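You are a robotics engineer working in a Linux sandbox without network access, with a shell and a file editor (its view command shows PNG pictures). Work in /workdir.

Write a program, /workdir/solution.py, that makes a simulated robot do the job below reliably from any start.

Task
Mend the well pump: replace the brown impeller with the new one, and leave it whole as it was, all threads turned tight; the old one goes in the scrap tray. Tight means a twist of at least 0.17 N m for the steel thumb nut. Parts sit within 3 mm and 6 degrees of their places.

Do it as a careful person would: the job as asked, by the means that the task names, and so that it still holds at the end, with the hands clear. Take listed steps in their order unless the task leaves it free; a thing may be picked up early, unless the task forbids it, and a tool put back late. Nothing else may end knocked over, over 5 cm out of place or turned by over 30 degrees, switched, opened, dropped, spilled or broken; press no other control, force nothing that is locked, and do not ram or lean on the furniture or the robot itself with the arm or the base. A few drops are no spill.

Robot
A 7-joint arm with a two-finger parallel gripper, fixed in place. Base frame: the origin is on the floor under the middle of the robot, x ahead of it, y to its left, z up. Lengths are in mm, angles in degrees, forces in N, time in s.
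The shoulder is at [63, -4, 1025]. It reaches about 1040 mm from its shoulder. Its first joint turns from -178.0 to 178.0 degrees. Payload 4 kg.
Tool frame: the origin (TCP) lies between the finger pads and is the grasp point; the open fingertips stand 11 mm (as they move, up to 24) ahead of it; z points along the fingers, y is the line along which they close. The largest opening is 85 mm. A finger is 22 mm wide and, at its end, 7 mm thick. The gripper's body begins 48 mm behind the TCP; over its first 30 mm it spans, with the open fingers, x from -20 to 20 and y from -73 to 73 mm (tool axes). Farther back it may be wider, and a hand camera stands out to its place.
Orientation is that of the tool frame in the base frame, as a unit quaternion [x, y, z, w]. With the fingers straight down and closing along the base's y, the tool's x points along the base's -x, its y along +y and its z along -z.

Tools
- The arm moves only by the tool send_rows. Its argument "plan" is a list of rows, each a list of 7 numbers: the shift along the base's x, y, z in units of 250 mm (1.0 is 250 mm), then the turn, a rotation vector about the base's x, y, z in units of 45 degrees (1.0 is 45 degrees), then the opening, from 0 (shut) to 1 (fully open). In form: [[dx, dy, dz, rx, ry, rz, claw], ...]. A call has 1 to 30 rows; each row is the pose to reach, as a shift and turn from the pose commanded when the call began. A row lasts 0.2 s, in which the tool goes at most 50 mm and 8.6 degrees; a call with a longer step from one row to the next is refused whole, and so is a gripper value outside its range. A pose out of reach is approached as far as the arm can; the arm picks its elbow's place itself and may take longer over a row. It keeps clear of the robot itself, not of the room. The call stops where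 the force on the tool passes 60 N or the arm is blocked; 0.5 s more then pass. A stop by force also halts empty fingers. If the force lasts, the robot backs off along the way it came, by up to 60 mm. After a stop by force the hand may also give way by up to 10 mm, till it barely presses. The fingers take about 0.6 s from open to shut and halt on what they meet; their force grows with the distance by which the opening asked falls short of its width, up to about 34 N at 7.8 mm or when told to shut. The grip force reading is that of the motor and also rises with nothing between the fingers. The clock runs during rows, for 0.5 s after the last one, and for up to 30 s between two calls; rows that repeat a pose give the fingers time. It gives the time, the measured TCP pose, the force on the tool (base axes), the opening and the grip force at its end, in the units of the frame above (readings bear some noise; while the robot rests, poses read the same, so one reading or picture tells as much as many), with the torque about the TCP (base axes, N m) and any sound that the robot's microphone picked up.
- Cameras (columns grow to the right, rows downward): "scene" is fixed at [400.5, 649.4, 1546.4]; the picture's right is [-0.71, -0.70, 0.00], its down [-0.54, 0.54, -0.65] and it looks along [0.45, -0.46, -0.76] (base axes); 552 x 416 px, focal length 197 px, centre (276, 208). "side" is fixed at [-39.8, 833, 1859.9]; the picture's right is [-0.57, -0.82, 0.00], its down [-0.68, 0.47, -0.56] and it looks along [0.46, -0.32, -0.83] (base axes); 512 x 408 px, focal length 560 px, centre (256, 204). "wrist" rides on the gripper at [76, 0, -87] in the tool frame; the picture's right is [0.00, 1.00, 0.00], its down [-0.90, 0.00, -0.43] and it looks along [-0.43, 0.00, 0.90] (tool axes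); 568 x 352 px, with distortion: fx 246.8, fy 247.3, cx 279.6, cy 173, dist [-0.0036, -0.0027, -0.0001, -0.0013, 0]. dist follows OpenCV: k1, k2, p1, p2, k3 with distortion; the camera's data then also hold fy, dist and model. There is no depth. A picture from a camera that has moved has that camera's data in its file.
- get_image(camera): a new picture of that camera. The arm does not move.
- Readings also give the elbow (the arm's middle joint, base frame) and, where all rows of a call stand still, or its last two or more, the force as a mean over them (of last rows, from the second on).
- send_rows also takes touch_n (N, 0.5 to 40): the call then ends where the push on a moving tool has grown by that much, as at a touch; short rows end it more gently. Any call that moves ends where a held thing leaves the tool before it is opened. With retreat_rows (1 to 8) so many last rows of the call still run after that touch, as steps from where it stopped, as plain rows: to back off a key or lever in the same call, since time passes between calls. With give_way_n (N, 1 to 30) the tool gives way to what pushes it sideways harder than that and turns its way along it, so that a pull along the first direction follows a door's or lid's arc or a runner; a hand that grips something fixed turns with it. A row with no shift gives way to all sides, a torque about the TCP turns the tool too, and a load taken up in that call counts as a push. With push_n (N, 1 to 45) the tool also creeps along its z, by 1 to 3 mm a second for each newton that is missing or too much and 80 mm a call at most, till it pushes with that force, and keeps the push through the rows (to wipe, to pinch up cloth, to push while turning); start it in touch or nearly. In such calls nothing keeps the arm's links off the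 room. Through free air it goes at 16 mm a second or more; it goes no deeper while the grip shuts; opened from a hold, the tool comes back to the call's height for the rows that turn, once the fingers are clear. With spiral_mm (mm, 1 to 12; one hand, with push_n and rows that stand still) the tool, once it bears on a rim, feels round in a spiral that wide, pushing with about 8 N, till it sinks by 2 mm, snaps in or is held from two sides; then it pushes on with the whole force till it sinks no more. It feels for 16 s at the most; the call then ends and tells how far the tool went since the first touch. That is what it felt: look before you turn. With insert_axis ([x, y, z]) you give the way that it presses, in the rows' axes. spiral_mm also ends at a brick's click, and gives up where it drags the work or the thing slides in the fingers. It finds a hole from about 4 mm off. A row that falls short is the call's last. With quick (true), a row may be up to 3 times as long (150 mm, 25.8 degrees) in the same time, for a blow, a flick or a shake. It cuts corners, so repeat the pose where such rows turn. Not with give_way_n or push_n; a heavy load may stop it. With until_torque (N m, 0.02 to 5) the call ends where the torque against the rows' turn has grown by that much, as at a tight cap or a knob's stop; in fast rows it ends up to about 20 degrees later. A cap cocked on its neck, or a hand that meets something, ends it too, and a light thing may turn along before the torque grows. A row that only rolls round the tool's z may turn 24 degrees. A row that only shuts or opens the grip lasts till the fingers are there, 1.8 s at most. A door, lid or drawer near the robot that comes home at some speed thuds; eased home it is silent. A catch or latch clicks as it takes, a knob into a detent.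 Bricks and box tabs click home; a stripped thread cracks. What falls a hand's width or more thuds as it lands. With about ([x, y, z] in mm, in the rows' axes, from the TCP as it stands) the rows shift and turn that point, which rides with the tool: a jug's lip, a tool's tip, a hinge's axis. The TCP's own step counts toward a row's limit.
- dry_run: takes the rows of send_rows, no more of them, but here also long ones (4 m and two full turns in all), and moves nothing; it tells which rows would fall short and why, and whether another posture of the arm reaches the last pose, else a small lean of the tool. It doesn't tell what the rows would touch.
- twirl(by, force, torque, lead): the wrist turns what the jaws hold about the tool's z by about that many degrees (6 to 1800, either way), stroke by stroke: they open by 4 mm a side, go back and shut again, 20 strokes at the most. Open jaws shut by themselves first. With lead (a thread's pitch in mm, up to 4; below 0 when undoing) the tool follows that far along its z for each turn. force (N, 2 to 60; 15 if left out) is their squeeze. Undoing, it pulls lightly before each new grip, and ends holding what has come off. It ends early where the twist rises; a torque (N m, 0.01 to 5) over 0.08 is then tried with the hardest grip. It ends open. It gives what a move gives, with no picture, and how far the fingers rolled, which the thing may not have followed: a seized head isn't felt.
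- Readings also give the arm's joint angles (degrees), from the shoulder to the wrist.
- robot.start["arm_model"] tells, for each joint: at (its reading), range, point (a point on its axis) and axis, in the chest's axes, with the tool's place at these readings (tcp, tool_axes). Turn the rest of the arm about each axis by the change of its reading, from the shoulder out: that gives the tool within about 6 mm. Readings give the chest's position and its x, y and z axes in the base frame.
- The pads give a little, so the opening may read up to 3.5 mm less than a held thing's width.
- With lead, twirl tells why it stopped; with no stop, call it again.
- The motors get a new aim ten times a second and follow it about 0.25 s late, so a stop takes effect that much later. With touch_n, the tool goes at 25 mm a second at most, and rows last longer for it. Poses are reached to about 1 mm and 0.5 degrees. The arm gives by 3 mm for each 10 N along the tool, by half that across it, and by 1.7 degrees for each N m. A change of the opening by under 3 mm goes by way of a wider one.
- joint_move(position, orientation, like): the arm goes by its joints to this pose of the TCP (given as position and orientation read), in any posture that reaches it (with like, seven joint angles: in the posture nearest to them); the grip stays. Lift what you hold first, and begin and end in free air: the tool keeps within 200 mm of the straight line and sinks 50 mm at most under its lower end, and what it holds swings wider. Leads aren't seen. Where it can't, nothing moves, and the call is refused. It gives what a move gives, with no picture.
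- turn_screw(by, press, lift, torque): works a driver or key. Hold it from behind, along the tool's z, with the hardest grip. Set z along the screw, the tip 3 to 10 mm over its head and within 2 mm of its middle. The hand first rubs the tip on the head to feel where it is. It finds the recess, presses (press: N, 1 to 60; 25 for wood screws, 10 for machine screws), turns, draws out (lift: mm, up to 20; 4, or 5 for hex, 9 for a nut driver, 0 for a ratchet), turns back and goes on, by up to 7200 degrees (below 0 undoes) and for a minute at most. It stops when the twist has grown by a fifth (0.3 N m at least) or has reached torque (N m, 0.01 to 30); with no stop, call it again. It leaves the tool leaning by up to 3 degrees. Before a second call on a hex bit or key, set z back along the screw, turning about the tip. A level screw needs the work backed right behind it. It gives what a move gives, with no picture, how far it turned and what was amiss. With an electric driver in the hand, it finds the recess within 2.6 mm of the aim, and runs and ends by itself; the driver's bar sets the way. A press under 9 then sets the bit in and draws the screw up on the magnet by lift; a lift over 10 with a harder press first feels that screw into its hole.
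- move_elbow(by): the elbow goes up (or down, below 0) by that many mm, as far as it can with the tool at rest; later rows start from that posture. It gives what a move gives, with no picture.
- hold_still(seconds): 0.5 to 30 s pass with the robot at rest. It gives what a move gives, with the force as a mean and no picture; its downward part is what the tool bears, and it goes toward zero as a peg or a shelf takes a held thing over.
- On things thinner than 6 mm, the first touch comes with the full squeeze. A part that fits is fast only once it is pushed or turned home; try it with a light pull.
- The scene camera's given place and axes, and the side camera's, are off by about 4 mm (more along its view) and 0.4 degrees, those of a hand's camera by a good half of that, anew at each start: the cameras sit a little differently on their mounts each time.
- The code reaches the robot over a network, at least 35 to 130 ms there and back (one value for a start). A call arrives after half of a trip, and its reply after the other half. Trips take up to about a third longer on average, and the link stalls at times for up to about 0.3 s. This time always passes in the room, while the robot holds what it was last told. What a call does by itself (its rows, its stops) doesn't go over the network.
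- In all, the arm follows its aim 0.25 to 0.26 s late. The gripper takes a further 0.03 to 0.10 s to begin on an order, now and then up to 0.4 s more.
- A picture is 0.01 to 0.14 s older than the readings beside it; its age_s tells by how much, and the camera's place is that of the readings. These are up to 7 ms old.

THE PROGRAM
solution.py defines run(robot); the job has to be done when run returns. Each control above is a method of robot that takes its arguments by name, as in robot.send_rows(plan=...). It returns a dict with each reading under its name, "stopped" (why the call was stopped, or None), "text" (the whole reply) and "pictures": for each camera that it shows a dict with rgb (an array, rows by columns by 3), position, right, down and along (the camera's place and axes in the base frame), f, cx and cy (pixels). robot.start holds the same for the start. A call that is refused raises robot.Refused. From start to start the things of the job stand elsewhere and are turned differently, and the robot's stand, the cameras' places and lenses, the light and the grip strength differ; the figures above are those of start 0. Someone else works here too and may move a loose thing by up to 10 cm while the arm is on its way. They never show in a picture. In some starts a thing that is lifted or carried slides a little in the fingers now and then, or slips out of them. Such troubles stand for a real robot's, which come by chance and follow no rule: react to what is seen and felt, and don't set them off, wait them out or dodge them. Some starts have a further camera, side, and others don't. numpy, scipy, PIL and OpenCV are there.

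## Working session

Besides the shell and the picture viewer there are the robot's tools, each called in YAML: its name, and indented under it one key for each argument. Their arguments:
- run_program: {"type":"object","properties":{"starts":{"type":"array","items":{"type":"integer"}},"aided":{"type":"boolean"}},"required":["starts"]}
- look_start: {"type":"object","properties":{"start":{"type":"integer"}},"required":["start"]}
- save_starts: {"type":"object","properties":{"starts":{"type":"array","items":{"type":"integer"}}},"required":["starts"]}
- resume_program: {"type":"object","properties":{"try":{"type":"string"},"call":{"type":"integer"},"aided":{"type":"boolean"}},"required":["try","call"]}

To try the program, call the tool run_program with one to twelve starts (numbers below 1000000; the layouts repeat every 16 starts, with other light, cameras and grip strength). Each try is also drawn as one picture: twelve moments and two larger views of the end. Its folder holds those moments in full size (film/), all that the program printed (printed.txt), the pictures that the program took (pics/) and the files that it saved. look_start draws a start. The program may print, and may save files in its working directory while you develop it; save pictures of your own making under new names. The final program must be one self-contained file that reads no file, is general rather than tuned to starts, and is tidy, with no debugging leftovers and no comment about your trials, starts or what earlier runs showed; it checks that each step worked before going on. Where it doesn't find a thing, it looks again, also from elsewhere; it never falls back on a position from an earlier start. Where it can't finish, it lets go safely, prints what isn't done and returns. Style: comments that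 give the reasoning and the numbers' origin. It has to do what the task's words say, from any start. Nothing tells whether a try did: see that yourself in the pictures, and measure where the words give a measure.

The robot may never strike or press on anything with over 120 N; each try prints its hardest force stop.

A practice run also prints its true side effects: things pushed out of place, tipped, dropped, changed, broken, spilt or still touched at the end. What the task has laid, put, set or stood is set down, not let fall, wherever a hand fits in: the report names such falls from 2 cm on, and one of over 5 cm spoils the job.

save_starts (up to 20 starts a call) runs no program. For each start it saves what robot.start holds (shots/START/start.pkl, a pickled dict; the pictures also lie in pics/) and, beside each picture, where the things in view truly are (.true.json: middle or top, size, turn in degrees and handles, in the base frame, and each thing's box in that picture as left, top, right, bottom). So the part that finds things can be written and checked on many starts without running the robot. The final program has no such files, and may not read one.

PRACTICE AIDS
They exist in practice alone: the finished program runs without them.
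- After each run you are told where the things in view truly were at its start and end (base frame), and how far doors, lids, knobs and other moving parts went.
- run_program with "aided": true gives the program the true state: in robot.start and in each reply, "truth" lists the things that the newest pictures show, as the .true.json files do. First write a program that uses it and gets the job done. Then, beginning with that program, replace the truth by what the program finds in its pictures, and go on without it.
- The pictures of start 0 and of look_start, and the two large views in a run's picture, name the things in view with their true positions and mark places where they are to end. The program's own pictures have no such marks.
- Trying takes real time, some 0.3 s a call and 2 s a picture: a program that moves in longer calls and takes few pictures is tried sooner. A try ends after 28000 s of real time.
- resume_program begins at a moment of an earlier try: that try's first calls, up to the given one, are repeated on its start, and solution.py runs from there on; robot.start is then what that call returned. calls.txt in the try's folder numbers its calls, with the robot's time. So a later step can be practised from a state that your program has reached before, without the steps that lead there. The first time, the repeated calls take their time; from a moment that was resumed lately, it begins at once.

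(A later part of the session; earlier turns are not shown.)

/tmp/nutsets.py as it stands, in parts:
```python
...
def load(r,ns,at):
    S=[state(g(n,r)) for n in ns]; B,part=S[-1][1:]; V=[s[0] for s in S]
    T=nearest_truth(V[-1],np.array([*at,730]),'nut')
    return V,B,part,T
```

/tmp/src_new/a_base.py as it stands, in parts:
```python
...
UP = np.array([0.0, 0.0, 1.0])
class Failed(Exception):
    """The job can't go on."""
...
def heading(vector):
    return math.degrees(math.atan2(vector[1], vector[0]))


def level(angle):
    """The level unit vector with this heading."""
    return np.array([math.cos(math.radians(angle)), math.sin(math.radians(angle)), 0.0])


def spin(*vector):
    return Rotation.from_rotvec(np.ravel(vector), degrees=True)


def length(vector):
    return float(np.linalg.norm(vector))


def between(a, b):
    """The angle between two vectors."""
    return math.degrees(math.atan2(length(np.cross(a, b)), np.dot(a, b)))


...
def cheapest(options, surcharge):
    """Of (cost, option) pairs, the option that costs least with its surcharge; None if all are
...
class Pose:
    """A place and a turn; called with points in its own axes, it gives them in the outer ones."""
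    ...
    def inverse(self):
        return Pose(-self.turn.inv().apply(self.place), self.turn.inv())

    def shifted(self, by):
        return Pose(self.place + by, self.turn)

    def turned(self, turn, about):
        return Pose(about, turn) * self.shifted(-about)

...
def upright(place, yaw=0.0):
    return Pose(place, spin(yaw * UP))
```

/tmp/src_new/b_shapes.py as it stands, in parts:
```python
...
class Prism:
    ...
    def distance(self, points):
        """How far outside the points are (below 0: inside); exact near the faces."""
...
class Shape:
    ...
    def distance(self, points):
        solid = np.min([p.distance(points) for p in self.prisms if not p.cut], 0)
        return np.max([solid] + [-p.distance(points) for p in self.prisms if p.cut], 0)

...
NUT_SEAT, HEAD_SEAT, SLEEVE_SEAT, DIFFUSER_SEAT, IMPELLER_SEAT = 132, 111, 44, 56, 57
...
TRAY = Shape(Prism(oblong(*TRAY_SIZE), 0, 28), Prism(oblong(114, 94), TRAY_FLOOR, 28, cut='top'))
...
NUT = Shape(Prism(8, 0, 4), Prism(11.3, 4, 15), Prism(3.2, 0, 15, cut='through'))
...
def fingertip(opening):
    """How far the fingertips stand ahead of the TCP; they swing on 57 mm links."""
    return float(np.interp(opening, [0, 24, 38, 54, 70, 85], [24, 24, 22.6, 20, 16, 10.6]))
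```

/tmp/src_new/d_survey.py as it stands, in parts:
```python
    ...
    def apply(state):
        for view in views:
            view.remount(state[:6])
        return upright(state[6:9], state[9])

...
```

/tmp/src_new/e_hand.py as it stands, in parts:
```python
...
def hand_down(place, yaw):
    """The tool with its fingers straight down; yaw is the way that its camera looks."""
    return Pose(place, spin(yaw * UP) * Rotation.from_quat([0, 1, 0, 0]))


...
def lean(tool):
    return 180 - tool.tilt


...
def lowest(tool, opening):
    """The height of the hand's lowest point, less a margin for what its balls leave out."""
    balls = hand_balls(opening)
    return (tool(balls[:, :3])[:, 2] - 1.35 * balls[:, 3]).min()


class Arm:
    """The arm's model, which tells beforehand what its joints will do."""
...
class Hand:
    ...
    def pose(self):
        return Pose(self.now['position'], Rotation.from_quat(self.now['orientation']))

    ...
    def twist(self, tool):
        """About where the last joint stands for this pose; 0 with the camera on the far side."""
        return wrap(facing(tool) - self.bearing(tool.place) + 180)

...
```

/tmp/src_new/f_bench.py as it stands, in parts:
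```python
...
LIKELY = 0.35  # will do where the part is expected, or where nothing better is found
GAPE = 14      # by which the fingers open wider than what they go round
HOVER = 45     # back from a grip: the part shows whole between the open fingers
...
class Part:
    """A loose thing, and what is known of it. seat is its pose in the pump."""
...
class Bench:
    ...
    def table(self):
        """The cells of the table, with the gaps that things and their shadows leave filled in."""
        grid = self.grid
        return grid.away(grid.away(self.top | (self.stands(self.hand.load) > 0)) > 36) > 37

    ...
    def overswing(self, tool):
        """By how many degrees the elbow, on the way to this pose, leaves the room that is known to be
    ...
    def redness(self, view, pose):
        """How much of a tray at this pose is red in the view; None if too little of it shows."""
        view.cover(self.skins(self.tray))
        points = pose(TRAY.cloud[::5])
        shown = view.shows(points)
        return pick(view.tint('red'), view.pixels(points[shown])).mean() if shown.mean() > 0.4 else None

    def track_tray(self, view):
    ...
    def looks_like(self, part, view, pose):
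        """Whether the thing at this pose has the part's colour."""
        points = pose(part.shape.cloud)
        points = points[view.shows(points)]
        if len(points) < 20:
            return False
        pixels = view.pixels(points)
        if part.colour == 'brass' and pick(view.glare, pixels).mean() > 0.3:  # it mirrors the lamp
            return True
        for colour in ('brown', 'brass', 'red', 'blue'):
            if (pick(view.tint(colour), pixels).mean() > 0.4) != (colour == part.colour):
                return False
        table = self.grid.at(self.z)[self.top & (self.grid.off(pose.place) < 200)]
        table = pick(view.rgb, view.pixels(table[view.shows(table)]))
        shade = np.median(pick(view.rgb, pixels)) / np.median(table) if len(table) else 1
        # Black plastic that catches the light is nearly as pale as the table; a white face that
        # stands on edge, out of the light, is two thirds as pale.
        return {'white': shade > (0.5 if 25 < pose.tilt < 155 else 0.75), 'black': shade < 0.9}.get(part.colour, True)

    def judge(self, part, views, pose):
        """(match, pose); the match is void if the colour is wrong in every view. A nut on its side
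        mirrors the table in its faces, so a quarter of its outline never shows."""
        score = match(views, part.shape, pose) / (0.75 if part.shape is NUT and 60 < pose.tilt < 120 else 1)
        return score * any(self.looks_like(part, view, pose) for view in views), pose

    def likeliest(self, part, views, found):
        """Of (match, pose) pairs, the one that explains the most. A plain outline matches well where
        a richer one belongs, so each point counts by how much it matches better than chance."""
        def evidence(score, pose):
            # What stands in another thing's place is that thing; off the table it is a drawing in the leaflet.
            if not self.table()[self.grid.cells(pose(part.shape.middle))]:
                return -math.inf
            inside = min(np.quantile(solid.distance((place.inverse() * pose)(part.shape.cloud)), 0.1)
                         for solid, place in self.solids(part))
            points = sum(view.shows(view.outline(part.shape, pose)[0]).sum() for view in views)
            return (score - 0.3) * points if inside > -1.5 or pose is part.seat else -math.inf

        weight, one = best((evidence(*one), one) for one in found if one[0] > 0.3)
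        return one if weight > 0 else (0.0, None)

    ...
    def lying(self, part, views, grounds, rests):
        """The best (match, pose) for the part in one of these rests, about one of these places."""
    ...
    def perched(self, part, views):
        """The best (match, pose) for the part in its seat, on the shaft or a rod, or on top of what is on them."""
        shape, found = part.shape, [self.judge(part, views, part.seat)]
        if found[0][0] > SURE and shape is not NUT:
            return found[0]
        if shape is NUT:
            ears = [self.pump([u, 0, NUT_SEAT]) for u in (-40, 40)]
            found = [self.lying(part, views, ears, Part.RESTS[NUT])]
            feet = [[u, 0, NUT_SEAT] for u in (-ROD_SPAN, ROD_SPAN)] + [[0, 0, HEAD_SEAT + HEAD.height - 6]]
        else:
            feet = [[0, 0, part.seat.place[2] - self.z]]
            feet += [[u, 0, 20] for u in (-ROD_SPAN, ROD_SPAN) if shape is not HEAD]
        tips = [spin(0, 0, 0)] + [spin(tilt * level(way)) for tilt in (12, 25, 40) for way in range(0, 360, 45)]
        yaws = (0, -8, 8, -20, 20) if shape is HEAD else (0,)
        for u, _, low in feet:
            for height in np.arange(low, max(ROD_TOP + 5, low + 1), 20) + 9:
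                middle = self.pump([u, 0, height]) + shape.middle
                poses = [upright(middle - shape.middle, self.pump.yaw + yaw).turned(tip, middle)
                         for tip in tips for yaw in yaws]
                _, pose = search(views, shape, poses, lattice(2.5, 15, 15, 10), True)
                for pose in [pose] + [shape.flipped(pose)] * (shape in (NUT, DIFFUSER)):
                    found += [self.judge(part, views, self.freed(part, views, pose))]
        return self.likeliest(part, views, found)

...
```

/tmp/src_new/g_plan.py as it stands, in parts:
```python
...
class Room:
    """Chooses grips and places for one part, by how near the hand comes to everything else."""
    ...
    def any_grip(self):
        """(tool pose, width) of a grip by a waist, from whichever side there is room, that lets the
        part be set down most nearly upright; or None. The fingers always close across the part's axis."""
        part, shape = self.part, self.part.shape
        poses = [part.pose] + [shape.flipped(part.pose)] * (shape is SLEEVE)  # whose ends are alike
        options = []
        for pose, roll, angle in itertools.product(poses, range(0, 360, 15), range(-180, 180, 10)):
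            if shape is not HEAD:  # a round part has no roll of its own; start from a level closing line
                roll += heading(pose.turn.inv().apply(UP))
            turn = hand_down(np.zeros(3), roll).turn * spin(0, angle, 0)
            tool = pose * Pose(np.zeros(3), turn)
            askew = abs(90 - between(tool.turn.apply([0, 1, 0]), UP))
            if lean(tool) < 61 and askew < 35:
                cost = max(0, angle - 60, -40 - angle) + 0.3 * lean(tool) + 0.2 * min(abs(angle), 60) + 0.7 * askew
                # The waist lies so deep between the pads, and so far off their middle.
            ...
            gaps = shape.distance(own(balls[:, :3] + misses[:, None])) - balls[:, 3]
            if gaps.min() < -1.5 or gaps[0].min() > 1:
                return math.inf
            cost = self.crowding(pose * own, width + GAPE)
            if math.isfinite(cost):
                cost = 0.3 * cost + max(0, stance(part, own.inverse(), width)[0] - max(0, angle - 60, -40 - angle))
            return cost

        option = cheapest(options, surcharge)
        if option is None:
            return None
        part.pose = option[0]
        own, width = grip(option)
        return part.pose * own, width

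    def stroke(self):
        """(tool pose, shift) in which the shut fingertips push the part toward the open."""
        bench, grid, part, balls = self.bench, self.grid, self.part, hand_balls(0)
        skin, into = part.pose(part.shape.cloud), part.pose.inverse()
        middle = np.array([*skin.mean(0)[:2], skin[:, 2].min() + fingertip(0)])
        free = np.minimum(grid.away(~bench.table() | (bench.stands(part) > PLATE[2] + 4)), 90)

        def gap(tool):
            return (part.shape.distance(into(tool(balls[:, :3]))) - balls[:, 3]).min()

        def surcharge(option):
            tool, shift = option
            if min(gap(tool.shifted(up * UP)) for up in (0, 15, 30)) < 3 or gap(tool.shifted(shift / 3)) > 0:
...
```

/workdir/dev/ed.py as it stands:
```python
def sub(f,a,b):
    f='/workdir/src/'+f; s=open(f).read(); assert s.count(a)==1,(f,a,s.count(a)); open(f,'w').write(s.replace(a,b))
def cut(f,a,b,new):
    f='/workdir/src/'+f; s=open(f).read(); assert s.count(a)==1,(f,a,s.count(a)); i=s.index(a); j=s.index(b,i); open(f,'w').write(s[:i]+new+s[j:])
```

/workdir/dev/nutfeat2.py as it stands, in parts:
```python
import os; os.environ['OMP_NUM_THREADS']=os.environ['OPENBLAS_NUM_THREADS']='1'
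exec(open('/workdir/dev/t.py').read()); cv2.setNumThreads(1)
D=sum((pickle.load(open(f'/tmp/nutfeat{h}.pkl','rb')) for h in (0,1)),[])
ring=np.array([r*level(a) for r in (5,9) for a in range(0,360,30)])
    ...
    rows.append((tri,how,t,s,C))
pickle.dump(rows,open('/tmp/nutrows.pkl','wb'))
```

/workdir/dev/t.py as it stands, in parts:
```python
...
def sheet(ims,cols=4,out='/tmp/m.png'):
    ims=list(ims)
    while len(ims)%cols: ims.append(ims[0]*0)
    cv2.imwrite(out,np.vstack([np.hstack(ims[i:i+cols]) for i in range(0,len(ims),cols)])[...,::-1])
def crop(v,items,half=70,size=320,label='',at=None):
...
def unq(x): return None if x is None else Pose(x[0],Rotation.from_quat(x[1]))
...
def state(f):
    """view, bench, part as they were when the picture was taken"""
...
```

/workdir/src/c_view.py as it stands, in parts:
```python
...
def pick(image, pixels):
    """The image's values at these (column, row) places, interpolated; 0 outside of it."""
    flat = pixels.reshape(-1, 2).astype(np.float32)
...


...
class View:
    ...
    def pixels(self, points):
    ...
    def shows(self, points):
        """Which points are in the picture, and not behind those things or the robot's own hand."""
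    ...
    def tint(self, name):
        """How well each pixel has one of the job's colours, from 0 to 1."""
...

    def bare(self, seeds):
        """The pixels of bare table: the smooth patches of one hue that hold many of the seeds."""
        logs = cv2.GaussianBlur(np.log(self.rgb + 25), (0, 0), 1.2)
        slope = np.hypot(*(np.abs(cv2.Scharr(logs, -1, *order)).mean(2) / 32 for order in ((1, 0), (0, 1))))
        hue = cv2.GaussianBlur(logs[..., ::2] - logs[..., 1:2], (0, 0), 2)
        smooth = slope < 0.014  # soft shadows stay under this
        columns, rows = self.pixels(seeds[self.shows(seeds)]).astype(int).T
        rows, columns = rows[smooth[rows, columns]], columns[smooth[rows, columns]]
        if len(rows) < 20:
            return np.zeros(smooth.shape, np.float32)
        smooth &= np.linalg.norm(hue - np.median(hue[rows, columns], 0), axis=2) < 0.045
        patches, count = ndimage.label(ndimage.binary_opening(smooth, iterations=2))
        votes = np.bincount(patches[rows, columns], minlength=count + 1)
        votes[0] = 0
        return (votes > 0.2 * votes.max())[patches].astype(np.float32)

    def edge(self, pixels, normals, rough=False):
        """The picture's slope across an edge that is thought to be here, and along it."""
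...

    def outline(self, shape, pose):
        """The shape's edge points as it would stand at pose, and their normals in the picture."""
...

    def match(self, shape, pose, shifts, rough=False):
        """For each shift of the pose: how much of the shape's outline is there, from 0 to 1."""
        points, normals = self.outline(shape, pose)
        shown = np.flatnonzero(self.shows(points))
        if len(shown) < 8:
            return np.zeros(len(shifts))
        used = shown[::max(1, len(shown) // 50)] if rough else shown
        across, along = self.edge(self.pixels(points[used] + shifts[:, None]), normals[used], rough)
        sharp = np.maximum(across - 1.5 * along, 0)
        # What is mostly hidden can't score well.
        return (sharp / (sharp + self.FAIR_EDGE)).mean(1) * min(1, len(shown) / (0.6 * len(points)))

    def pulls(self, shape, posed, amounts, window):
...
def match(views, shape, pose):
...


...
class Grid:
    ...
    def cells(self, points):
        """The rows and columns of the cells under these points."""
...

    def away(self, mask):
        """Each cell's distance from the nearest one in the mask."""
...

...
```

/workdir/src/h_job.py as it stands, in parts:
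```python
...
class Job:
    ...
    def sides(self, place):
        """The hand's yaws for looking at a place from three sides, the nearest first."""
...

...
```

View /tmp/m.png

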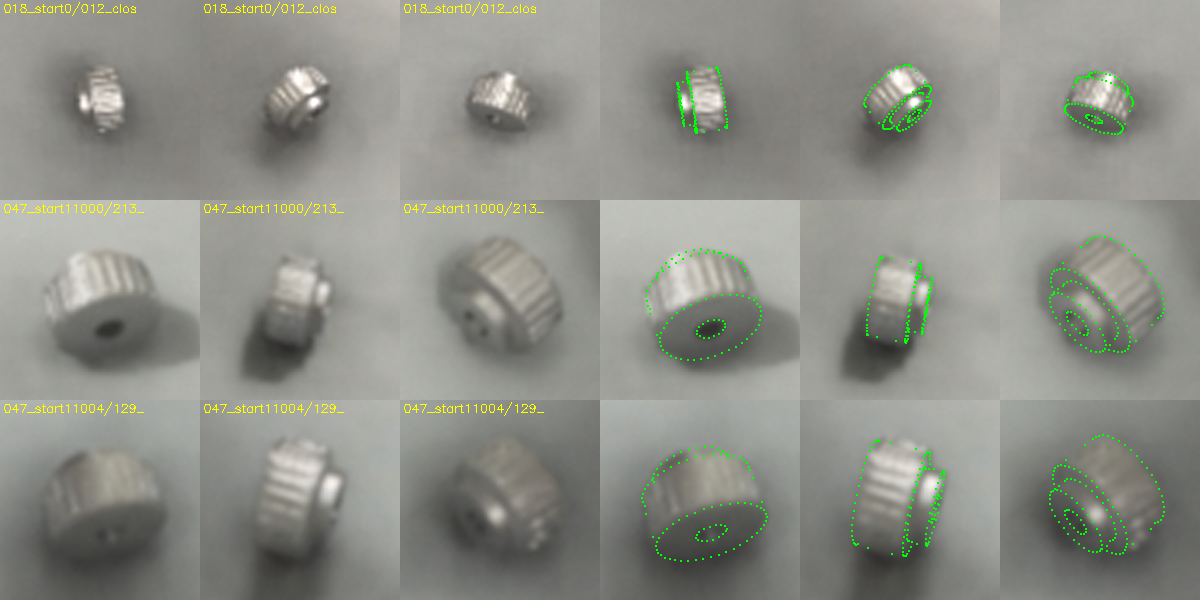

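```bash
cd /workdir && cat > /tmp/b.py <<'E'
exec(open('/workdir/dev/t.py').read())
D=sum((pickle.load(open(f'/tmp/nutfeat{h}.pkl','rb')) for h in (0,1)),[])
rows=pickle.load(open('/tmp/nutrows.pkl','rb')); out=[]
for (tri,how,t,_,rec),row in zip(D,rows):
    views=[state(f)[0] for f in tri]; L=[]
    for (sc,q),f in zip(rec,row[4]):
        q=unq(q); E=[]
        for v in views:
            pts,ns=v.outline(NUT,q); ok=v.shows(pts); E.append((*v.edge(v.pixels(pts[ok]),ns[ok]),min(1,ok.sum()/(.6*len(pts)))) if ok.sum()>=8 else None)
        L.append((f,E))
    out.append((tri,how,t,L))
pickle.dump(out,open('/tmp/nutedges.pkl','wb'))
E
python /tmp/b.py; cat > /tmp/a.py <<'E'
import pickle,numpy as np
np.set_printoptions(suppress=True,precision=2,linewidth=200)
D=pickle.load(open('/tmp/nutedges.pkl','rb'))
def score(E,k,lo,hi=0.03):
    s=[]
    for e in E:
        if e is None: s.append(0); continue
        a,b,w=e; sh=np.maximum(a-1.5*b,0); F=np.clip(k*np.hypot(a,b).mean(),lo,hi); s.append((sh/(sh+F)).mean()*w)
    return np.mean(s)
for k,lo,hi in [(1,.03,.03),(1,.012,.03),(.7,.01,.03),(.5,.008,.03),(.4,.008,.03),(.3,.006,.03),(1,.015,.015)]:
    side=[];other=[];false=[];bare=[];wrong=0
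    for tri,how,t,L in D:
        if how!='lying': continue
        T=[score(E,k,lo,hi) for f,E in L if f['true']]; F=[(score(E,k,lo,hi),f['ch']) for f,E in L if not f['there']]
        if T: (side if t['tilt']==90 else other).append(max(T))
        if F and not t and '019_start3/054' not in tri[0] and '2005/084' not in tri[0]: (false if max(F)[1]>.1 else bare).append(max(F)[0])
    print(k,lo,hi,'side',np.percentile(side,[0,10,50]),'other',np.percentile(other,[0,10,50]),'false',np.percentile(false,[50,75,90,100]),len(false),'bare',np.percentile(bare,[50,90,100]),len(bare))
E
python /tmp/a.py
```

```text
1 0.03 0.03 side [0.24 0.3  0.36] other [0.42 0.57 0.62] false [0.29 0.35 0.4  0.55] 37 bare [0.17 0.21 0.23] 24
1 0.012 0.03 side [0.24 0.3  0.36] other [0.43 0.57 0.62] false [0.29 0.35 0.4  0.55] 37 bare [0.2  0.21 0.23] 24
0.7 0.01 0.03 side [0.24 0.3  0.36] other [0.43 0.57 0.62] false [0.29 0.35 0.4  0.55] 37 bare [0.22 0.23 0.24] 24
0.5 0.008 0.03 side [0.27 0.3  0.37] other [0.43 0.57 0.62] false [0.31 0.37 0.4  0.55] 37 bare [0.23 0.26 0.26] 24
0.4 0.008 0.03 side [0.29 0.31 0.38] other [0.43 0.57 0.62] false [0.32 0.39 0.42 0.56] 38 bare [0.23 0.27 0.28] 23
0.3 0.006 0.03 side [0.3  0.34 0.41] other [0.44 0.58 0.62] false [0.35 0.42 0.45 0.61] 38 bare [0.25 0.29 0.3 ] 23
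1 0.015 0.015 side [0.32 0.38 0.45] other [0.49 0.67 0.71] false [0.34 0.44 0.47 0.67] 38 bare [0.19 0.26 0.28] 23
```

```bash
cd /workdir && grep -H "check (nut)\|lying (nut)" runs/0[34]*/log.txt | grep -E " 7[23][0-9]\.[0-9 ]*\] yaw [-0-9.]+ tilt (8|9|10)[0-9]" | sed -E 's/runs\///; s/\/log.txt://; s/P\(\[//; s/\] yaw.*tilt/ t/' | awk '{k=$1; if(k!=p){printf "\n%s:",k; p=k}; printf " %s%s", substr($3,1,1), substr($6,2,4)}' | cut -c1-260; echo; grep -n "lying (nut)\|perched (nut)" runs/047_start11004/log.txt | sed -n 1,22p | cut -c1-120
```

```text
030_start4004: l0.46 c0.44 c0.45 l0.44 c0.43 c0.75
044_start8008: l0.44 c0.46 c0.57
047_start11000: l0.35 l0.44 c0.49 c0.55 l0.37 l0.38 l0.39 l0.38 c0.46 c0.73 l0.31 l0.31 l0.32 l0.39
047_start11001: l0.44 c0.32
047_start11003: l0.40 c0.39
047_start11004: l0.30 l0.31 l0.30 l0.31 l0.31
047_start11006: l0.48 l0.30 c0.49 c0.48 l0.32

150:  == perched (nut) -> (0.58, P([616.25  -7.46 862.46] yaw 99.3 tilt 38.7)) [6s] 
884:  == perched (nut) -> (0.00, None) [6s] 
900:  == lying (nut) -> (0.58, P([ 620.73 -201.83  735.1 ] yaw 180.0 tilt 180.0))  
954:  == lying (nut) -> (0.30, P([ 557.84 -305.58  731.4 ] yaw -123.7 tilt 90.0))  
970:  == lying (nut) -> (0.00, None)  
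989:  == lying (nut) -> (0.00, None)  
1009:  == lying (nut) -> (0.00, None)  
1024:  == perched (nut) -> (0.37, P([ 616.46 -101.8   863.4 ] yaw -179.5 tilt 90.0)) [6s] 
1036:  == perched (nut) -> (0.36, P([ 616.16 -102.69  863.4 ] yaw -176.0 tilt 90.0)) [6s] 
1053:  == lying (nut) -> (0.00, None)  
1061:  == lying (nut) -> (0.00, None)  
1079:  == lying (nut) -> (0.31, P([ 404.65 -216.32  731.4 ] yaw -178.6 tilt 90.0))  
1110:  == lying (nut) -> (0.00, None)  
1122:  == perched (nut) -> (0.38, P([ 616.4  -100.98  863.4 ] yaw 179.9 tilt 90.0)) [6s] 
1137:  == lying (nut) -> (0.00, None)  
1151:  == lying (nut) -> (0.00, None)  
1167:  == lying (nut) -> (0.00, None)  
1186:  == lying (nut) -> (0.00, None)  
1211:  == lying (nut) -> (0.00, None)  
1223:  == perched (nut) -> (0.38, P([ 616.5  -101.73  863.4 ] yaw -179.4 tilt 90.0)) [6s] 
1240:  == lying (nut) -> (0.00, None)  
1256:  == lying (nut) -> (0.00, None)  
```

```bash
cd /workdir && cat > /tmp/a.py <<'E'
exec(open('/workdir/dev/t.py').read())
ims=[]
for tri,how,t,spot in pickle.load(open('/tmp/nutset.pkl','rb')):
    if '11000/267' in tri[0]:
        S=[state(f) for f in tri]; views=[s[0] for s in S]; _,B,part=S[2]; part.pose=None
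        print(B.pump.inverse()(t['centre']),t)
        ears=[B.pump([u,0,NUT_SEAT]) for u in (-40,40)]
        for rests in ([(135,0)],[(120,0)],[(150,0)]):
            s,p=B.lying(part,views,ears,rests); print(rests,s,p and (B.pump.inverse()(p(NUT.middle)),p.tilt))
        ims+=[crop(v,[],50,300,at=np.array(t['centre'])) for v in views]
for f in sorted(glob.glob('runs/047_start11003/*.pkl'))[-4:-1]:
    v,B,part=state(f); print(f,part.pose and B.pump.inverse()(part.pose(NUT.middle)))
v,B,part=state(sorted(glob.glob('runs/047_start11003/*.pkl'))[-1]); P=part.pose; print(B.pump.inverse()(P(NUT.middle)),B.pump.turn.inv().apply(P.axis))
for f in sorted(glob.glob('runs/047_start11003/*.pkl'))[-3:]:
    v,_,_=state(f); ims.append(crop(v,[(NUT,P)],110,300))
sheet(ims,3)
E
python /tmp/a.py; tail -12 runs/047_start11003/log.txt | cut -c1-160
```

```text
[-26.64  -0.97 146.  ] {'name': 'steel thumb nut', 'centre': [497.0, 445.0, 866.0], 'size': [24.0, 24.0, 15.0], 'yaw': -125.0, 'tilt': 133, 'foot_top_z': [850.0, 882.0]}
[(135, 0)] 0.37636275981633377 (array([-27.18,  -1.59, 145.29]), 135.0)
[(120, 0)] 0.3824558215260802 (array([-25.79,  -2.09, 145.54]), 119.99999999999999)
[(150, 0)] 0.3321231440577202 (array([-27.14,  -1.52, 145.79]), 134.72403036274923)
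runs/047_start11003/028_close_views_nut.pkl None
runs/047_start11003/029_close_views_nut.pkl None
runs/047_start11003/030_close_views_nut.pkl None
[52.95 55.79 11.3 ] [-0.01 -1.    0.  ]
#181 PIC 029_close_views_nut.pkl
#182 seek>sightings>close_views>travel>fly>move t429 [297.4, 639.1, 945.5] y-105.8 l0.1 F [0.9, 0.1, 0.1] Tz 0.01 op 85.4  
#183 seek>sightings>close_views>travel>fly>move t435 [304.2, 720.2, 942.4] y15.0 l13.8 F [-0.4, -0.3, 1.3] Tz 0.02 op 85.4  
#184 PIC 030_close_views_nut.pkl
  == lying (nut) -> (0.00, None)  
  == SEEK nut pump-rel [52.95 55.79 11.3 ] tilt 90 ('err', array([-0.99,  0.33,  0.6 ]), 'true tilt', 90)
#185 fetch>travel>fly>move t439 [401.8, 530.4, 926.4] y1.3 l0.3 F [0.5, -0.3, -0.1] Tz -0.01 op 85.4  
#186 PIC 031_confirm_nut.pkl
  == check (nut) -> (0.39, P([395.66 526.07 731.4 ] yaw 45.0 tilt 90.0))  confirm
  == any_grip (nut) -> None  
#187 withdraw>fingers t450 [401.7, 530.7, 926.3] y1.3 l0.4 F [0.7, -0.2, 0.4] Tz 0.0 op 85.4  
#188 withdraw>rise>move t451 [400.6, 530.1, 964.6] y1.3 l0.3 F [-0.6, -0.1, -1.1] Tz -0.01 op 85.4  
```

View /tmp/m.png

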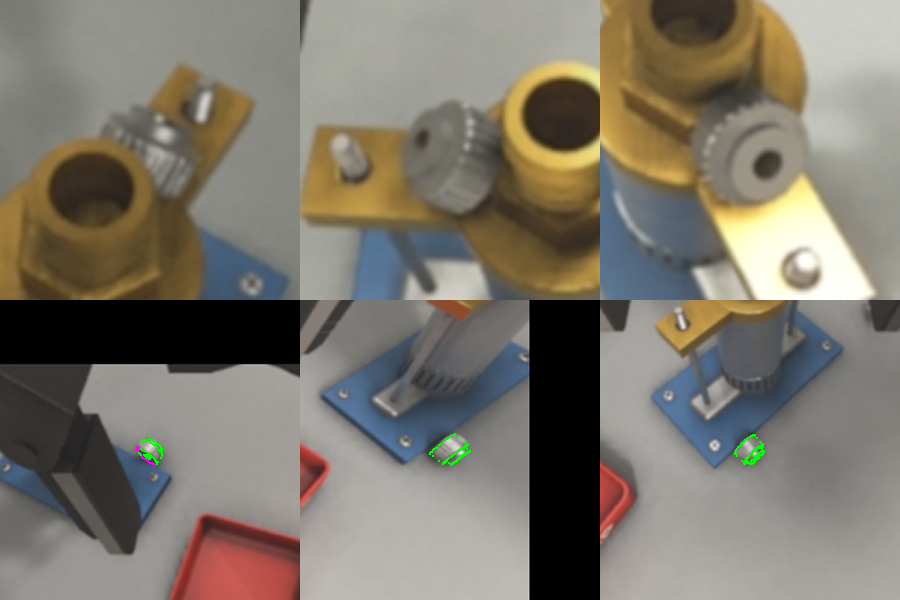

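```bash
cd /workdir && cat > /tmp/a.py <<'E'
exec(open('/workdir/dev/t.py').read())
import collections
f=sorted(glob.glob('runs/047_start11003/*.pkl'))[-1]
v,B,part=state(f); P=part.pose; H=B.hand
start=pickle.load(open('/workdir/shots/%d/start.pkl'%(11003%16),'rb')); H.arm=Arm(start); H.shoulder=H.arm.shoulder
print('shoulder',H.shoulder,'pump',B.pump.place,B.pump.yaw,'nut',P(NUT.middle),'dist',length((P.place-H.shoulder)[:2]),[(t.name,t.pose and B.pump.inverse()(t.pose.place).round()) for t in B.things if t.pose is not t.seat])
R=Room(B,part); C=collections.Counter(); cr=R.crowding
def crowding(tool,opening,held=None):
    hover=tool*Pose(-HOVER*UP)
    if lowest(tool,opening)<B.z: why='low'
    elif not all(map(H.reaches,(tool,hover.shifted(80*UP)))): why='reach'
    elif math.isfinite(cr(tool,opening,held)): why='ok'
    elif B.overswing(hover)>=8: why='swing/solid'
    else: why='solid'
    C[why,round(lean(tool)/15)*15]+=1; return cr(tool,opening,held)
R.crowding=crowding
print(R.any_grip(),sorted(C.items())); C.clear()
try: print(R.stroke())
except Failed as e: print(e)
print(sorted(C.items()))
E
python /tmp/a.py
```

```text
shoulder [  60.    -0.1 1024.8] pump [477.87 533.79 720.1 ] 135.08221847877962 nut [400.99 531.67 731.4 ] dist 624.3890687417548 [('scrap tray', array([208., -17.,   0.])), ('nut', array([-144.,   43.,    0.])), ('nut', array([53., 63., 11.])), ('new impeller', array([259., 113.,   0.]))]
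None [(('low', 15), 28), (('low', 30), 24), (('low', 45), 20), (('reach', 0), 15), (('reach', 15), 92), (('reach', 30), 56), (('reach', 45), 45), (('reach', 60), 14), (('solid', 0), 15), (('solid', 15), 43), (('swing/solid', 15), 9), (('swing/solid', 30), 8), (('swing/solid', 45), 3)]
the hand has no room to get at the nut
[(('ok', 0), 170), (('reach', 0), 573), (('solid', 0), 2933), (('swing/solid', 0), 98)]
```

```bash
cd /workdir && rm -rf dev/src_v7 && cp -r src dev/src_v7 && cat > /tmp/e.py <<'E'
exec(open('/workdir/dev/ed.py').read())
cut('g_plan.py',"        options = []\n        for way, far in itertools.product(range(0, 360, 30), (36, 60)):","        option = cheapest(options, surcharge)\n        if option is None:\n            raise Failed(f'the hand has no room","""        # The hand may lean away from the pump, about its fingertips.
        options, outward = [], level(heading(middle - bench.pump.place) + 90)
        tools = [(3 * out, hand_down(fingertip(0) * UP, yaw).turned(spin(out * outward), np.zeros(3)))
                 for yaw in range(0, 360, 45) for out in (0, 20)]
        for way, far in itertools.product(range(0, 360, 30), (36, 60)):
            shift = far * level(way)
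            swept = np.vstack([skin + t * shift + 2 * UP for t in (0.5, 1)])
            if min(shape.distance(own(swept)).min() for shape, own in self.solids) > 0:
                # The more squarely it is pushed, the less it spins away.
                options += [(cost + 2 * abs(aside) - 3 * free[grid.cells(middle + shift)],
                             (tool.shifted(upright(middle, way)([-back, aside, up])), shift))
                            for back in range(10, 81, 7) for aside in range(-40, 41, 10) for up in (4, 8, 14)
                            for cost, tool in tools]
""")
sub('g_plan.py',"middle = np.array([*skin.mean(0)[:2], skin[:, 2].min() + fingertip(0)])","middle = np.array([*skin.mean(0)[:2], skin[:, 2].min()])")
E
python /tmp/e.py; cat >> /tmp/a.py <<'E'
t0=time.time(); tool,shift=Room(B,part).stroke(); print(time.time()-t0,B.pump.inverse()(tool([0,0,24])),lean(tool),H.twist(tool),B.pump.turn.inv().apply(shift))
E
time python /tmp/a.py; sed -n 140,250p src/e_hand.py
```

```text
shoulder [  60.    -0.1 1024.8] pump [477.87 533.79 720.1 ] 135.08221847877962 nut [400.99 531.67 731.4 ] dist 624.3890687417548 [('scrap tray', array([208., -17.,   0.])), ('nut', array([-144.,   43.,    0.])), ('nut', array([53., 63., 11.])), ('new impeller', array([259., 113.,   0.]))]
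None [(('low', 15), 28), (('low', 30), 24), (('low', 45), 20), (('reach', 0), 15), (('reach', 15), 92), (('reach', 30), 56), (('reach', 45), 45), (('reach', 60), 14), (('solid', 0), 15), (('solid', 15), 43), (('swing/solid', 15), 9), (('swing/solid', 30), 8), (('swing/solid', 45), 3)]
(<__main__.Pose object at 0x7fa68c0a70b0>, array([ 30.  , -51.96,   0.  ]))
[(('low', 15), 1152), (('ok', 0), 326), (('ok', 15), 112), (('reach', 0), 721), (('reach', 15), 771), (('solid', 0), 5103), (('solid', 15), 1835), (('swing/solid', 15), 2370)]
29.101133346557617 [81.47 66.62 14.1 ] 0.0 119.91522682216066 [-57.93  15.61   0.  ]
        turn = (self.twist(goal) - joint - wrap(self.twist(start) - joint)
                + wrap(self.bearing(goal.place) - self.bearing(start.place)))
        if abs(self.twist(goal)) > self.TWIST + 15:
            turn = wrap(turn)
        tip = (spin(-turn * UP) * goal.turn * start.turn.inv()).as_rotvec(degrees=True)
        count = math.ceil(max(length(goal.place - start.place) / step, (abs(turn) + 2 * length(tip)) / 8.3, 1))
        return [Pose(start.place + (goal.place - start.place) * t, spin(turn * t * UP) * spin(tip * t) * start.turn)
                for t in np.arange(1, count + 1) / count]

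    def elbows(self, goal, height):
        """Where the elbow goes if the hand crosses at this height, leans, and comes down to the goal.
        None if a joint nears its end, or the wrist nearly straightens, which makes the arm swing wildly."""
        joints, over = np.array(self.now['joint angles']), Pose([*goal.place[:2], height], goal.turn)
        down, over = map(self.within_reach, (hand_down(over.place, facing(goal)), over))
        path = (self.path(self.aim, down, joints[6])[::-2][::-1] + self.path(down, over, self.twist(down))
                + self.path(over, goal, self.twist(goal)))
        joints, elbows = map(np.array, zip(*self.arm.follow(joints, path)))
        low, high = self.arm.limits.T
        return elbows if (joints > low + 3).all() and (joints < high - 1).all() and joints[:, 5].min() > 25 else None

    def move(self, goal, opening=None, step=45, rest=0, **options):
        """Straight to the goal. Tells whether the rows ran to their end."""
        path = self.path(self.aim, goal, self.now['joint angles'][6], step)
        batch = 20  # rows; their rotation vectors must stay under half a turn
        while path:
            steps = [(p.place - self.aim.place, (p.turn * self.aim.turn.inv()).as_rotvec(degrees=True))
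                     for p in path[:batch]]
            path = path[batch:]
            if not self.send(steps + steps[-1:] * (0 if path else rest), opening, **options):
                # A slip that is already known of may still stop the next call.
                slipped = 'left the tool' in (self.now['stopped'] or '')
                return slipped and self.move(goal, opening, step, rest, **options)
        return True

    def swing(self, bearing, **options):
        """Round to this bearing by the first joint alone, so that the camera, which stands out, isn't
        turned into a wall next to the hand. Even at full reach, 2.5 degrees are under a row's 50 mm."""
        turn = wrap(bearing - self.bearing(self.aim.place))
        calls = math.ceil(abs(turn) / 60)
        for _ in range(calls):
            angles = np.linspace(0, turn / calls, math.ceil(abs(turn) / calls / 2.5) + 1)[1:]
            places = [self.aim.turned(spin(angle * UP), self.shoulder).place for angle in angles]
            if not self.send([(place - self.aim.place, angle * UP) for place, angle in zip(places, angles)], **options):
                return

    def straighten(self):
        """An upper arm that leans backward has its first joint turned about, and would come to that
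        joint's end over the table. Changing that throws the hand about, so it must be in the open."""
        joints, place = self.now['joint angles'], self.pose.place
        if joints[1] > 2:
            return
        bearing, twist = self.bearing(place), float(np.clip(joints[6], -120, 120))
        for radius in (380, 430, 480):  # closer in, the upper arm stands about upright
            goal = self.twisted(np.array([*(self.shoulder + radius * level(bearing))[:2], place[2]]), twist)
            with contextlib.suppress(self.robot.Refused):
                self.now = self.robot.joint_move(position=goal.place.tolist(), orientation=goal.turn.as_quat().tolist(),
                                                 like=[bearing, 15, 0, 80, 0, 90, twist])
                self.aim = self.pose
                return

    def mind_elbow(self):
        """The elbow drifts aside as the hand turns to and fro. At its highest it is in line again."""
        aside = wrap(self.bearing(np.array(self.now['elbow'])) - self.bearing(self.aim.place))
        twist = self.twist(self.aim)  # which swings it by 0.08 times as much, but that comes back
        if abs(aside + 0.08 * twist) > 9 and abs(twist) < 65 and lean(self.aim) < 15:
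            with contextlib.suppress(self.robot.Refused):
                self.now = self.robot.move_elbow(by=250)

    def settle(self):
        """Put the aim right, in free air. Half of the miss is taken for its error; the rest is
        the joints' friction, which leaves the tool up to a millimetre off, each time another way."""
        miss = (self.pose.turn * self.aim.turn.inv()).as_rotvec(degrees=True)
        self.aim = Pose((self.aim.place + self.pose.place) / 2, spin(miss / 2) * self.aim.turn)

    def fly(self, goal, opening=None, step=45):
        """Through free air, to rest at the goal. A load goes at half speed, so as not to be flung."""
        for _ in range(2):
            self.move(goal, opening, min(step, 22) if self.load else step, rest=1)
            if length(self.pose.place - goal.place) < 4 or 'out of reach' in self.now['text']:
                return
            self.aim = self.pose
        if length(self.pose.place - goal.place) > 8:
            raise Failed('the arm is held up')

    def rise(self, by, step=12, **options):
        return self.move(self.aim.shifted(by * UP), step=step, **options)

    def creep(self, goal, stops, back=UP):
        """To the goal by way of stops so far back from it. Tells whether nothing was touched."""
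        for stop in stops:
            if not self.move(goal.shifted(stop * back), step=5, touch_n=8):
                return False
            self.settle()
        return True

    def roll(self, angle, rise=0.0, step=12, **options):
        """Turn about the tool's axis, anticlockwise from above, and rise meanwhile."""
        count = math.ceil(abs(angle) / step)
        return self.send([(-self.aim.axis * rise * t, -self.aim.axis * angle * t)
                          for t in np.arange(1, count + 1) / count], **options)

    def fingers(self, opening):
        if opening:
            self.load = None
        self.send([(np.zeros(3), np.zeros(3))], opening)

    def look(self):
        picture = self.robot.get_image(camera='wrist')['pictures']['wrist']
        return View(picture, self.mount, self.pose, self.opening)


real	1m52.487s
user	1m52.694s
sys	0m0.136s
```

```bash
cd /workdir && cat > /tmp/a.py <<'E'
exec(open('/workdir/dev/t.py').read())
D=sum((pickle.load(open(f'/tmp/nutfeat{h}.pkl','rb')) for h in (0,1)),[]); ims=[]
for tri,how,t,(s,p),rec in D:
    if how=='lying' and not t and p and s>0.3:
        S=[state(f) for f in tri]; views=[x[0] for x in S]; _,B,part=S[2]; P=unq(p); c=B.grid.cells(P(NUT.middle))
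        print(tri[0][5:24],round(s,2),'inside',B.grid.away(~B.table())[c].round(),'bare ring',np.mean([B.top[B.grid.cells(P(NUT.middle)+30*level(a))] for a in range(0,360,20)]).round(2))
        if any(k in tri[0] for k in ('11006/038','4003/028','2005/084','11004/136')): ims+=[crop(v,[(NUT,P)],50,200,tri[0][5:24]) for v in views]
print()
for tri,how,t,(s,p),rec in D:
    if how=='lying' and t and p and t['tilt']==90:
        _,B,part=state(tri[2]); P=unq(p); c=B.grid.cells(P(NUT.middle))
        print(round(s,2),B.grid.away(~B.table())[c].round(),np.mean([B.top[B.grid.cells(P(NUT.middle)+30*level(a))] for a in range(0,360,20)]).round(2),end=' | ')
sheet(ims,6)
E
python /tmp/a.py
```

```text
019_start3/029_clos 0.47 inside 36.0 bare ring 0.78
019_start3/039_clos 0.35 inside 24.0 bare ring 0.67
020_start3/031_clos 0.47 inside 36.0 bare ring 0.78
026_start3006/155_c 0.34 inside 42.0 bare ring 0.56
026_start3006/162_c 0.31 inside 9.0 bare ring 0.56
029_start4003/028_c 0.47 inside 28.0 bare ring 0.72
029_start4003/038_c 0.48 inside 28.0 bare ring 0.67
047_start11004/136_ 0.34 inside 124.0 bare ring 0.39
047_start11004/170_ 0.33 inside 132.0 bare ring 0.39
047_start11006/038_ 0.36 inside 68.0 bare ring 0.94
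019_start3/033_clos 0.39 inside 27.0 bare ring 0.72
019_start3/054_clos 0.65 inside 130.0 bare ring 1.0
020_start0/033_clos 0.33 inside 4.0 bare ring 0.5
025_start2005/084_c 0.85 inside 193.0 bare ring 0.44
025_start2013/051_c 0.36 inside 4.0 bare ring 0.56
026_start3006/159_c 0.31 inside 9.0 bare ring 0.67
029_start4003/022_c 0.49 inside 24.0 bare ring 0.72
029_start4003/041_c 0.41 inside 28.0 bare ring 0.78
047_start11006/024_ 0.39 inside 64.0 bare ring 0.67

0.39 147.0 1.0 | 0.46 134.0 1.0 | 0.48 97.0 1.0 | 0.52 153.0 1.0 | 0.45 198.0 1.0 | 0.56 99.0 1.0 | 0.39 93.0 1.0 | 0.41 96.0 1.0 | 0.5 137.0 1.0 | 0.44 102.0 1.0 | 0.46 158.0 1.0 | 0.52 139.0 0.83 | 0.52 166.0 1.0 | 0.44 110.0 1.0 | 0.45 71.0 1.0 | 0.43 51.0 1.0 | 0.44 112.0 0.72 | 0.3 148.0 1.0 | 0.48 48.0 1.0 | 0.54 151.0 1.0 | 0.51 124.0 1.0 | 0.5 116.0 1.0 | 0.52 178.0 1.0 | 0.48 186.0 1.0 | 0.48 91.0 1.0 | 0.51 139.0 1.0 | 0.44 76.0 1.0 | 0.41 86.0 1.0 | 0.46 158.0 1.0 | 0.41 93.0 1.0 | 0.47 59.0 1.0 | 0.44 51.0 1.0 | 0.38 102.0 1.0 | 0.4 102.0 1.0 | 0.4 153.0 0.56 | 
```

View /tmp/m.png

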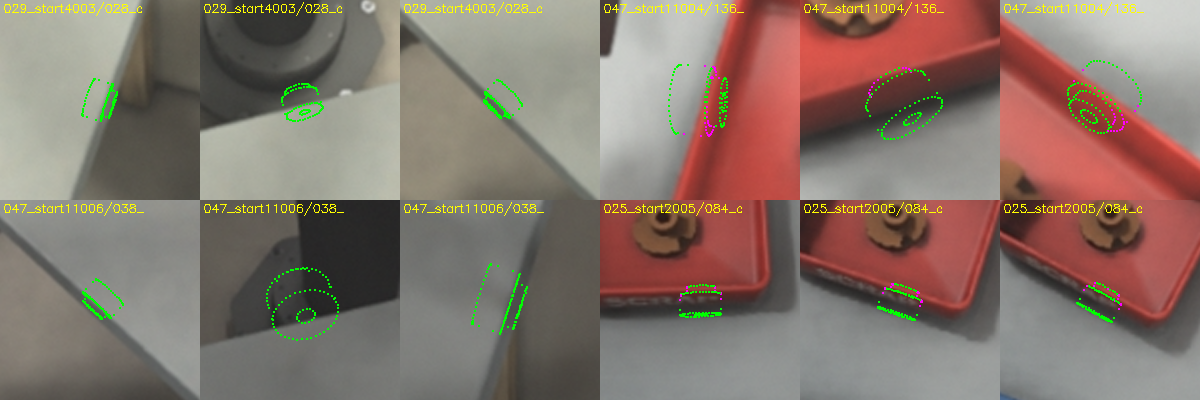

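```bash
cd /workdir && cat > /tmp/b.py <<'E'
exec(open('/workdir/dev/t.py').read())
D=sum((pickle.load(open(f'/tmp/nutfeat{h}.pkl','rb')) for h in (0,1)),[])
rows=pickle.load(open('/tmp/nutrows.pkl','rb')); out=[]
for (tri,how,t,_,rec),row in zip(D,rows):
    views=[state(f)[0] for f in tri]; L=[]; T=[[v.tint(c) for c in ('brown','brass','red','blue')] for v in views]
    for (sc,q),f in zip(rec,row[4]):
        q=unq(q); E=[]; f['foreign']=[]
        for v,tints in zip(views,T):
            pts,ns=v.outline(NUT,q); ok=v.shows(pts); E.append((*v.edge(v.pixels(pts[ok]),ns[ok]),min(1,ok.sum()/(.6*len(pts))),ns[ok]) if ok.sum()>=8 else None)
            c=q(NUT.cloud); c=c[v.shows(c)]; f['foreign'].append(max(pick(x,v.pixels(c)).mean() for x in tints) if len(c)>=20 else 0)
        L.append((f,E))
    out.append((tri,how,t,L))
pickle.dump(out,open('/tmp/nutedges.pkl','wb'))
E
python /tmp/b.py; cat > /tmp/a.py <<'E'
import pickle,numpy as np
np.set_printoptions(suppress=True,precision=2,linewidth=200)
D=pickle.load(open('/tmp/nutedges.pkl','rb'))
def score(E,p,F,comb=np.mean):
    s=[]
    for e in E:
        if e is None: s.append(0); continue
        a,b,w,n=e; sh=np.maximum(a-1.5*b,0); W=1/(np.abs(n@n.T)**p).sum(1); s.append(np.average(sh/(sh+F),weights=W)*w)
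    return comb(s)
print('true foreign',np.sort([max(max((f for f,E in L if f['true']),key=lambda f:f['sc'])['foreign']) for tri,how,t,L in D if any(f['true'] for f,E in L)])[-12:])
for p,F,comb in [(0,.03,np.mean),(4,.03,np.mean),(8,.03,np.mean),(20,.03,np.mean),(50,.03,np.mean),(20,.015,np.mean),(20,.03,np.min),(0,.03,np.min),(20,.03,lambda s:np.prod(s)**(1/3))]:
    side=[];other=[];false=[];bare=[];wrong=0
    for tri,how,t,L in D:
        if how!='lying': continue
        T=[score(E,p,F,comb) for f,E in L if f['true']]; Fa=[(score(E,p,F,comb),f['ch']) for f,E in L if not f['there'] and max(f['foreign'])<.3]
        if T: (side if t['tilt']==90 else other).append(max(T))
        if Fa and not t and '019_start3/054' not in tri[0]: (false if max(Fa)[1]>.1 else bare).append(max(Fa)[0])
    print(p,F,'side',np.percentile(side,[0,10,50]),'other',np.percentile(other,[0,10,50]),'false',np.percentile(false,[50,75,90,100]),len(false),'bare',np.percentile(bare,[50,90,100]),len(bare))
E
python /tmp/a.py
```

```text
true foreign [0.   0.   0.   0.   0.   0.   0.   0.   0.01 0.01 0.01 0.02]
0 0.03 side [0.24 0.3  0.36] other [0.42 0.57 0.62] false [0.29 0.35 0.4  0.67] 34 bare [0.17 0.21 0.23] 24
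4 0.03 side [0.22 0.28 0.32] other [0.42 0.57 0.62] false [0.2  0.21 0.24 0.4 ] 34 bare [0.11 0.15 0.19] 24
8 0.03 side [0.22 0.27 0.31] other [0.42 0.57 0.62] false [0.17 0.2  0.21 0.33] 31 bare [0.12 0.16 0.2 ] 27
20 0.03 side [0.21 0.26 0.31] other [0.42 0.58 0.62] false [0.15 0.17 0.2  0.32] 29 bare [0.11 0.15 0.2 ] 29
50 0.03 side [0.21 0.26 0.3 ] other [0.42 0.58 0.62] false [0.15 0.16 0.2  0.33] 27 bare [0.11 0.15 0.2 ] 31
20 0.015 side [0.29 0.34 0.39] other [0.5  0.68 0.72] false [0.2  0.22 0.25 0.36] 28 bare [0.15 0.2  0.25] 30
20 0.03 side [0.17 0.2  0.24] other [0.   0.49 0.57] false [0.14 0.15 0.16 0.29] 23 bare [0.07 0.11 0.2 ] 35
0 0.03 side [0.2  0.23 0.31] other [0.   0.48 0.56] false [0.15 0.22 0.32 0.66] 30 bare [0.08 0.13 0.16] 28
20 0.03 side [0.21 0.25 0.3 ] other [0.   0.57 0.62] false [0.14 0.17 0.19 0.31] 30 bare [0.1  0.14 0.2 ] 28
```

```bash
cd /workdir && cat > /tmp/e.py <<'E'
exec(open('/workdir/dev/ed.py').read())
sub('c_view.py',"""        # What is mostly hidden can't score well.
        return (sharp / (sharp + self.FAIR_EDGE)).mean(1) * min(1, len(shown) / (0.6 * len(points)))
""","""        # Edges that run within some 15 degrees of each other share one weight, or any straight edge
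        # would pass for a disc that is seen from its side. What is mostly hidden can't score well.
        weights = 1 / ((normals[used] @ normals[used].T) ** 20 + 1e-9).sum(1)
        return np.average(sharp / (sharp + self.FAIR_EDGE), 1, weights) * min(1, len(shown) / (0.6 * len(points)))
""")
sub('c_view.py',"""    def bare(self, seeds):""","""    def share(self, name, points):
        \"\"\"How much of what shows of these points has this colour.\"\"\"
        points = points[self.shows(points)]
        return pick(self.tint(name), self.pixels(points)).sum() / max(len(points), 20)

    def bare(self, seeds):""")
sub('f_bench.py',"""        points = pose(TRAY.cloud[::5])
        shown = view.shows(points)
        return pick(view.tint('red'), view.pixels(points[shown])).mean() if shown.mean() > 0.4 else None
""","""        points = pose(TRAY.cloud[::5])
        return view.share('red', points) if view.shows(points).mean() > 0.4 else None
""")
sub('f_bench.py',"""        pixels = view.pixels(points)
        if part.colour == 'brass' and pick(view.glare, pixels).mean() > 0.3:  # it mirrors the lamp
            return True
        for colour in ('brown', 'brass', 'red', 'blue'):
            if (pick(view.tint(colour), pixels).mean() > 0.4) != (colour == part.colour):
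                return False
""","""        pixels = view.pixels(points)
        if between(view.camera.place - pose.place, UP) > 55:  # only its shaded side shows, which tells nothing
            return True
        if part.colour == 'brass' and pick(view.glare, pixels).mean() > 0.3:  # it mirrors the lamp
            return True
        if any((view.share(colour, points) > 0.4) != (colour == part.colour) for colour in COLOURS):
            return False
""")
cut('f_bench.py',"    def judge(self, part, views, pose):","    def likeliest(",'''    def judge(self, part, views, pose):
        """(match, pose); the match is void if the colour is wrong in every view."""
        score = match(views, part.shape, pose) * any(self.looks_like(part, view, pose) for view in views)
        if part.shape is NUT:
            # So small an outline fits in many places, but steel is grey from all sides. On its
            # side a nut mirrors the table in its faces, so a third of its outline never shows.
            grey = all(view.share(colour, pose(NUT.cloud)) < 0.3 for view in views for colour in COLOURS)
            score *= grey / (0.65 if 60 < pose.tilt < 140 else 1)
        return score, pose

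''')
sub('f_bench.py',"""            found = [self.lying(part, views, ears, Part.RESTS[NUT])]
""","""            found = [self.lying(part, views, ears, Part.RESTS[NUT] + [(135, 0)])]  # or leaning on the boss
""")
sub('f_bench.py',"GAPE = 14 ","COLOURS = ('brown', 'brass', 'red', 'blue')\nGAPE = 14 ")
E
python /tmp/e.py; sed -n 1,12p src/f_bench.py; ls /tmp/reg_*
```

```text
# ---------------------------------------------------------------- the table and what is on it

SURE = 0.5     # the match of a part that is in plain view; other things give under 0.45
LIKELY = 0.35  # will do where the part is expected, or where nothing better is found
COLOURS = ('brown', 'brass', 'red', 'blue')
GAPE = 14      # by which the fingers open wider than what they go round
HOVER = 45     # back from a grip: the part shows whole between the open fingers
ROOM = 400     # half the table's width; farther from the pump there may be walls
SWING = 38     # the same as an angle at the shoulder, which is about 500 mm from the table's near half


class Part:
/tmp/reg_check_new.pkl
/tmp/reg_check_old.pkl
/tmp/reg_hand_new.pkl
/tmp/reg_hand_old.pkl
/tmp/reg_seek_new.pkl
/tmp/reg_seek_old.pkl
```

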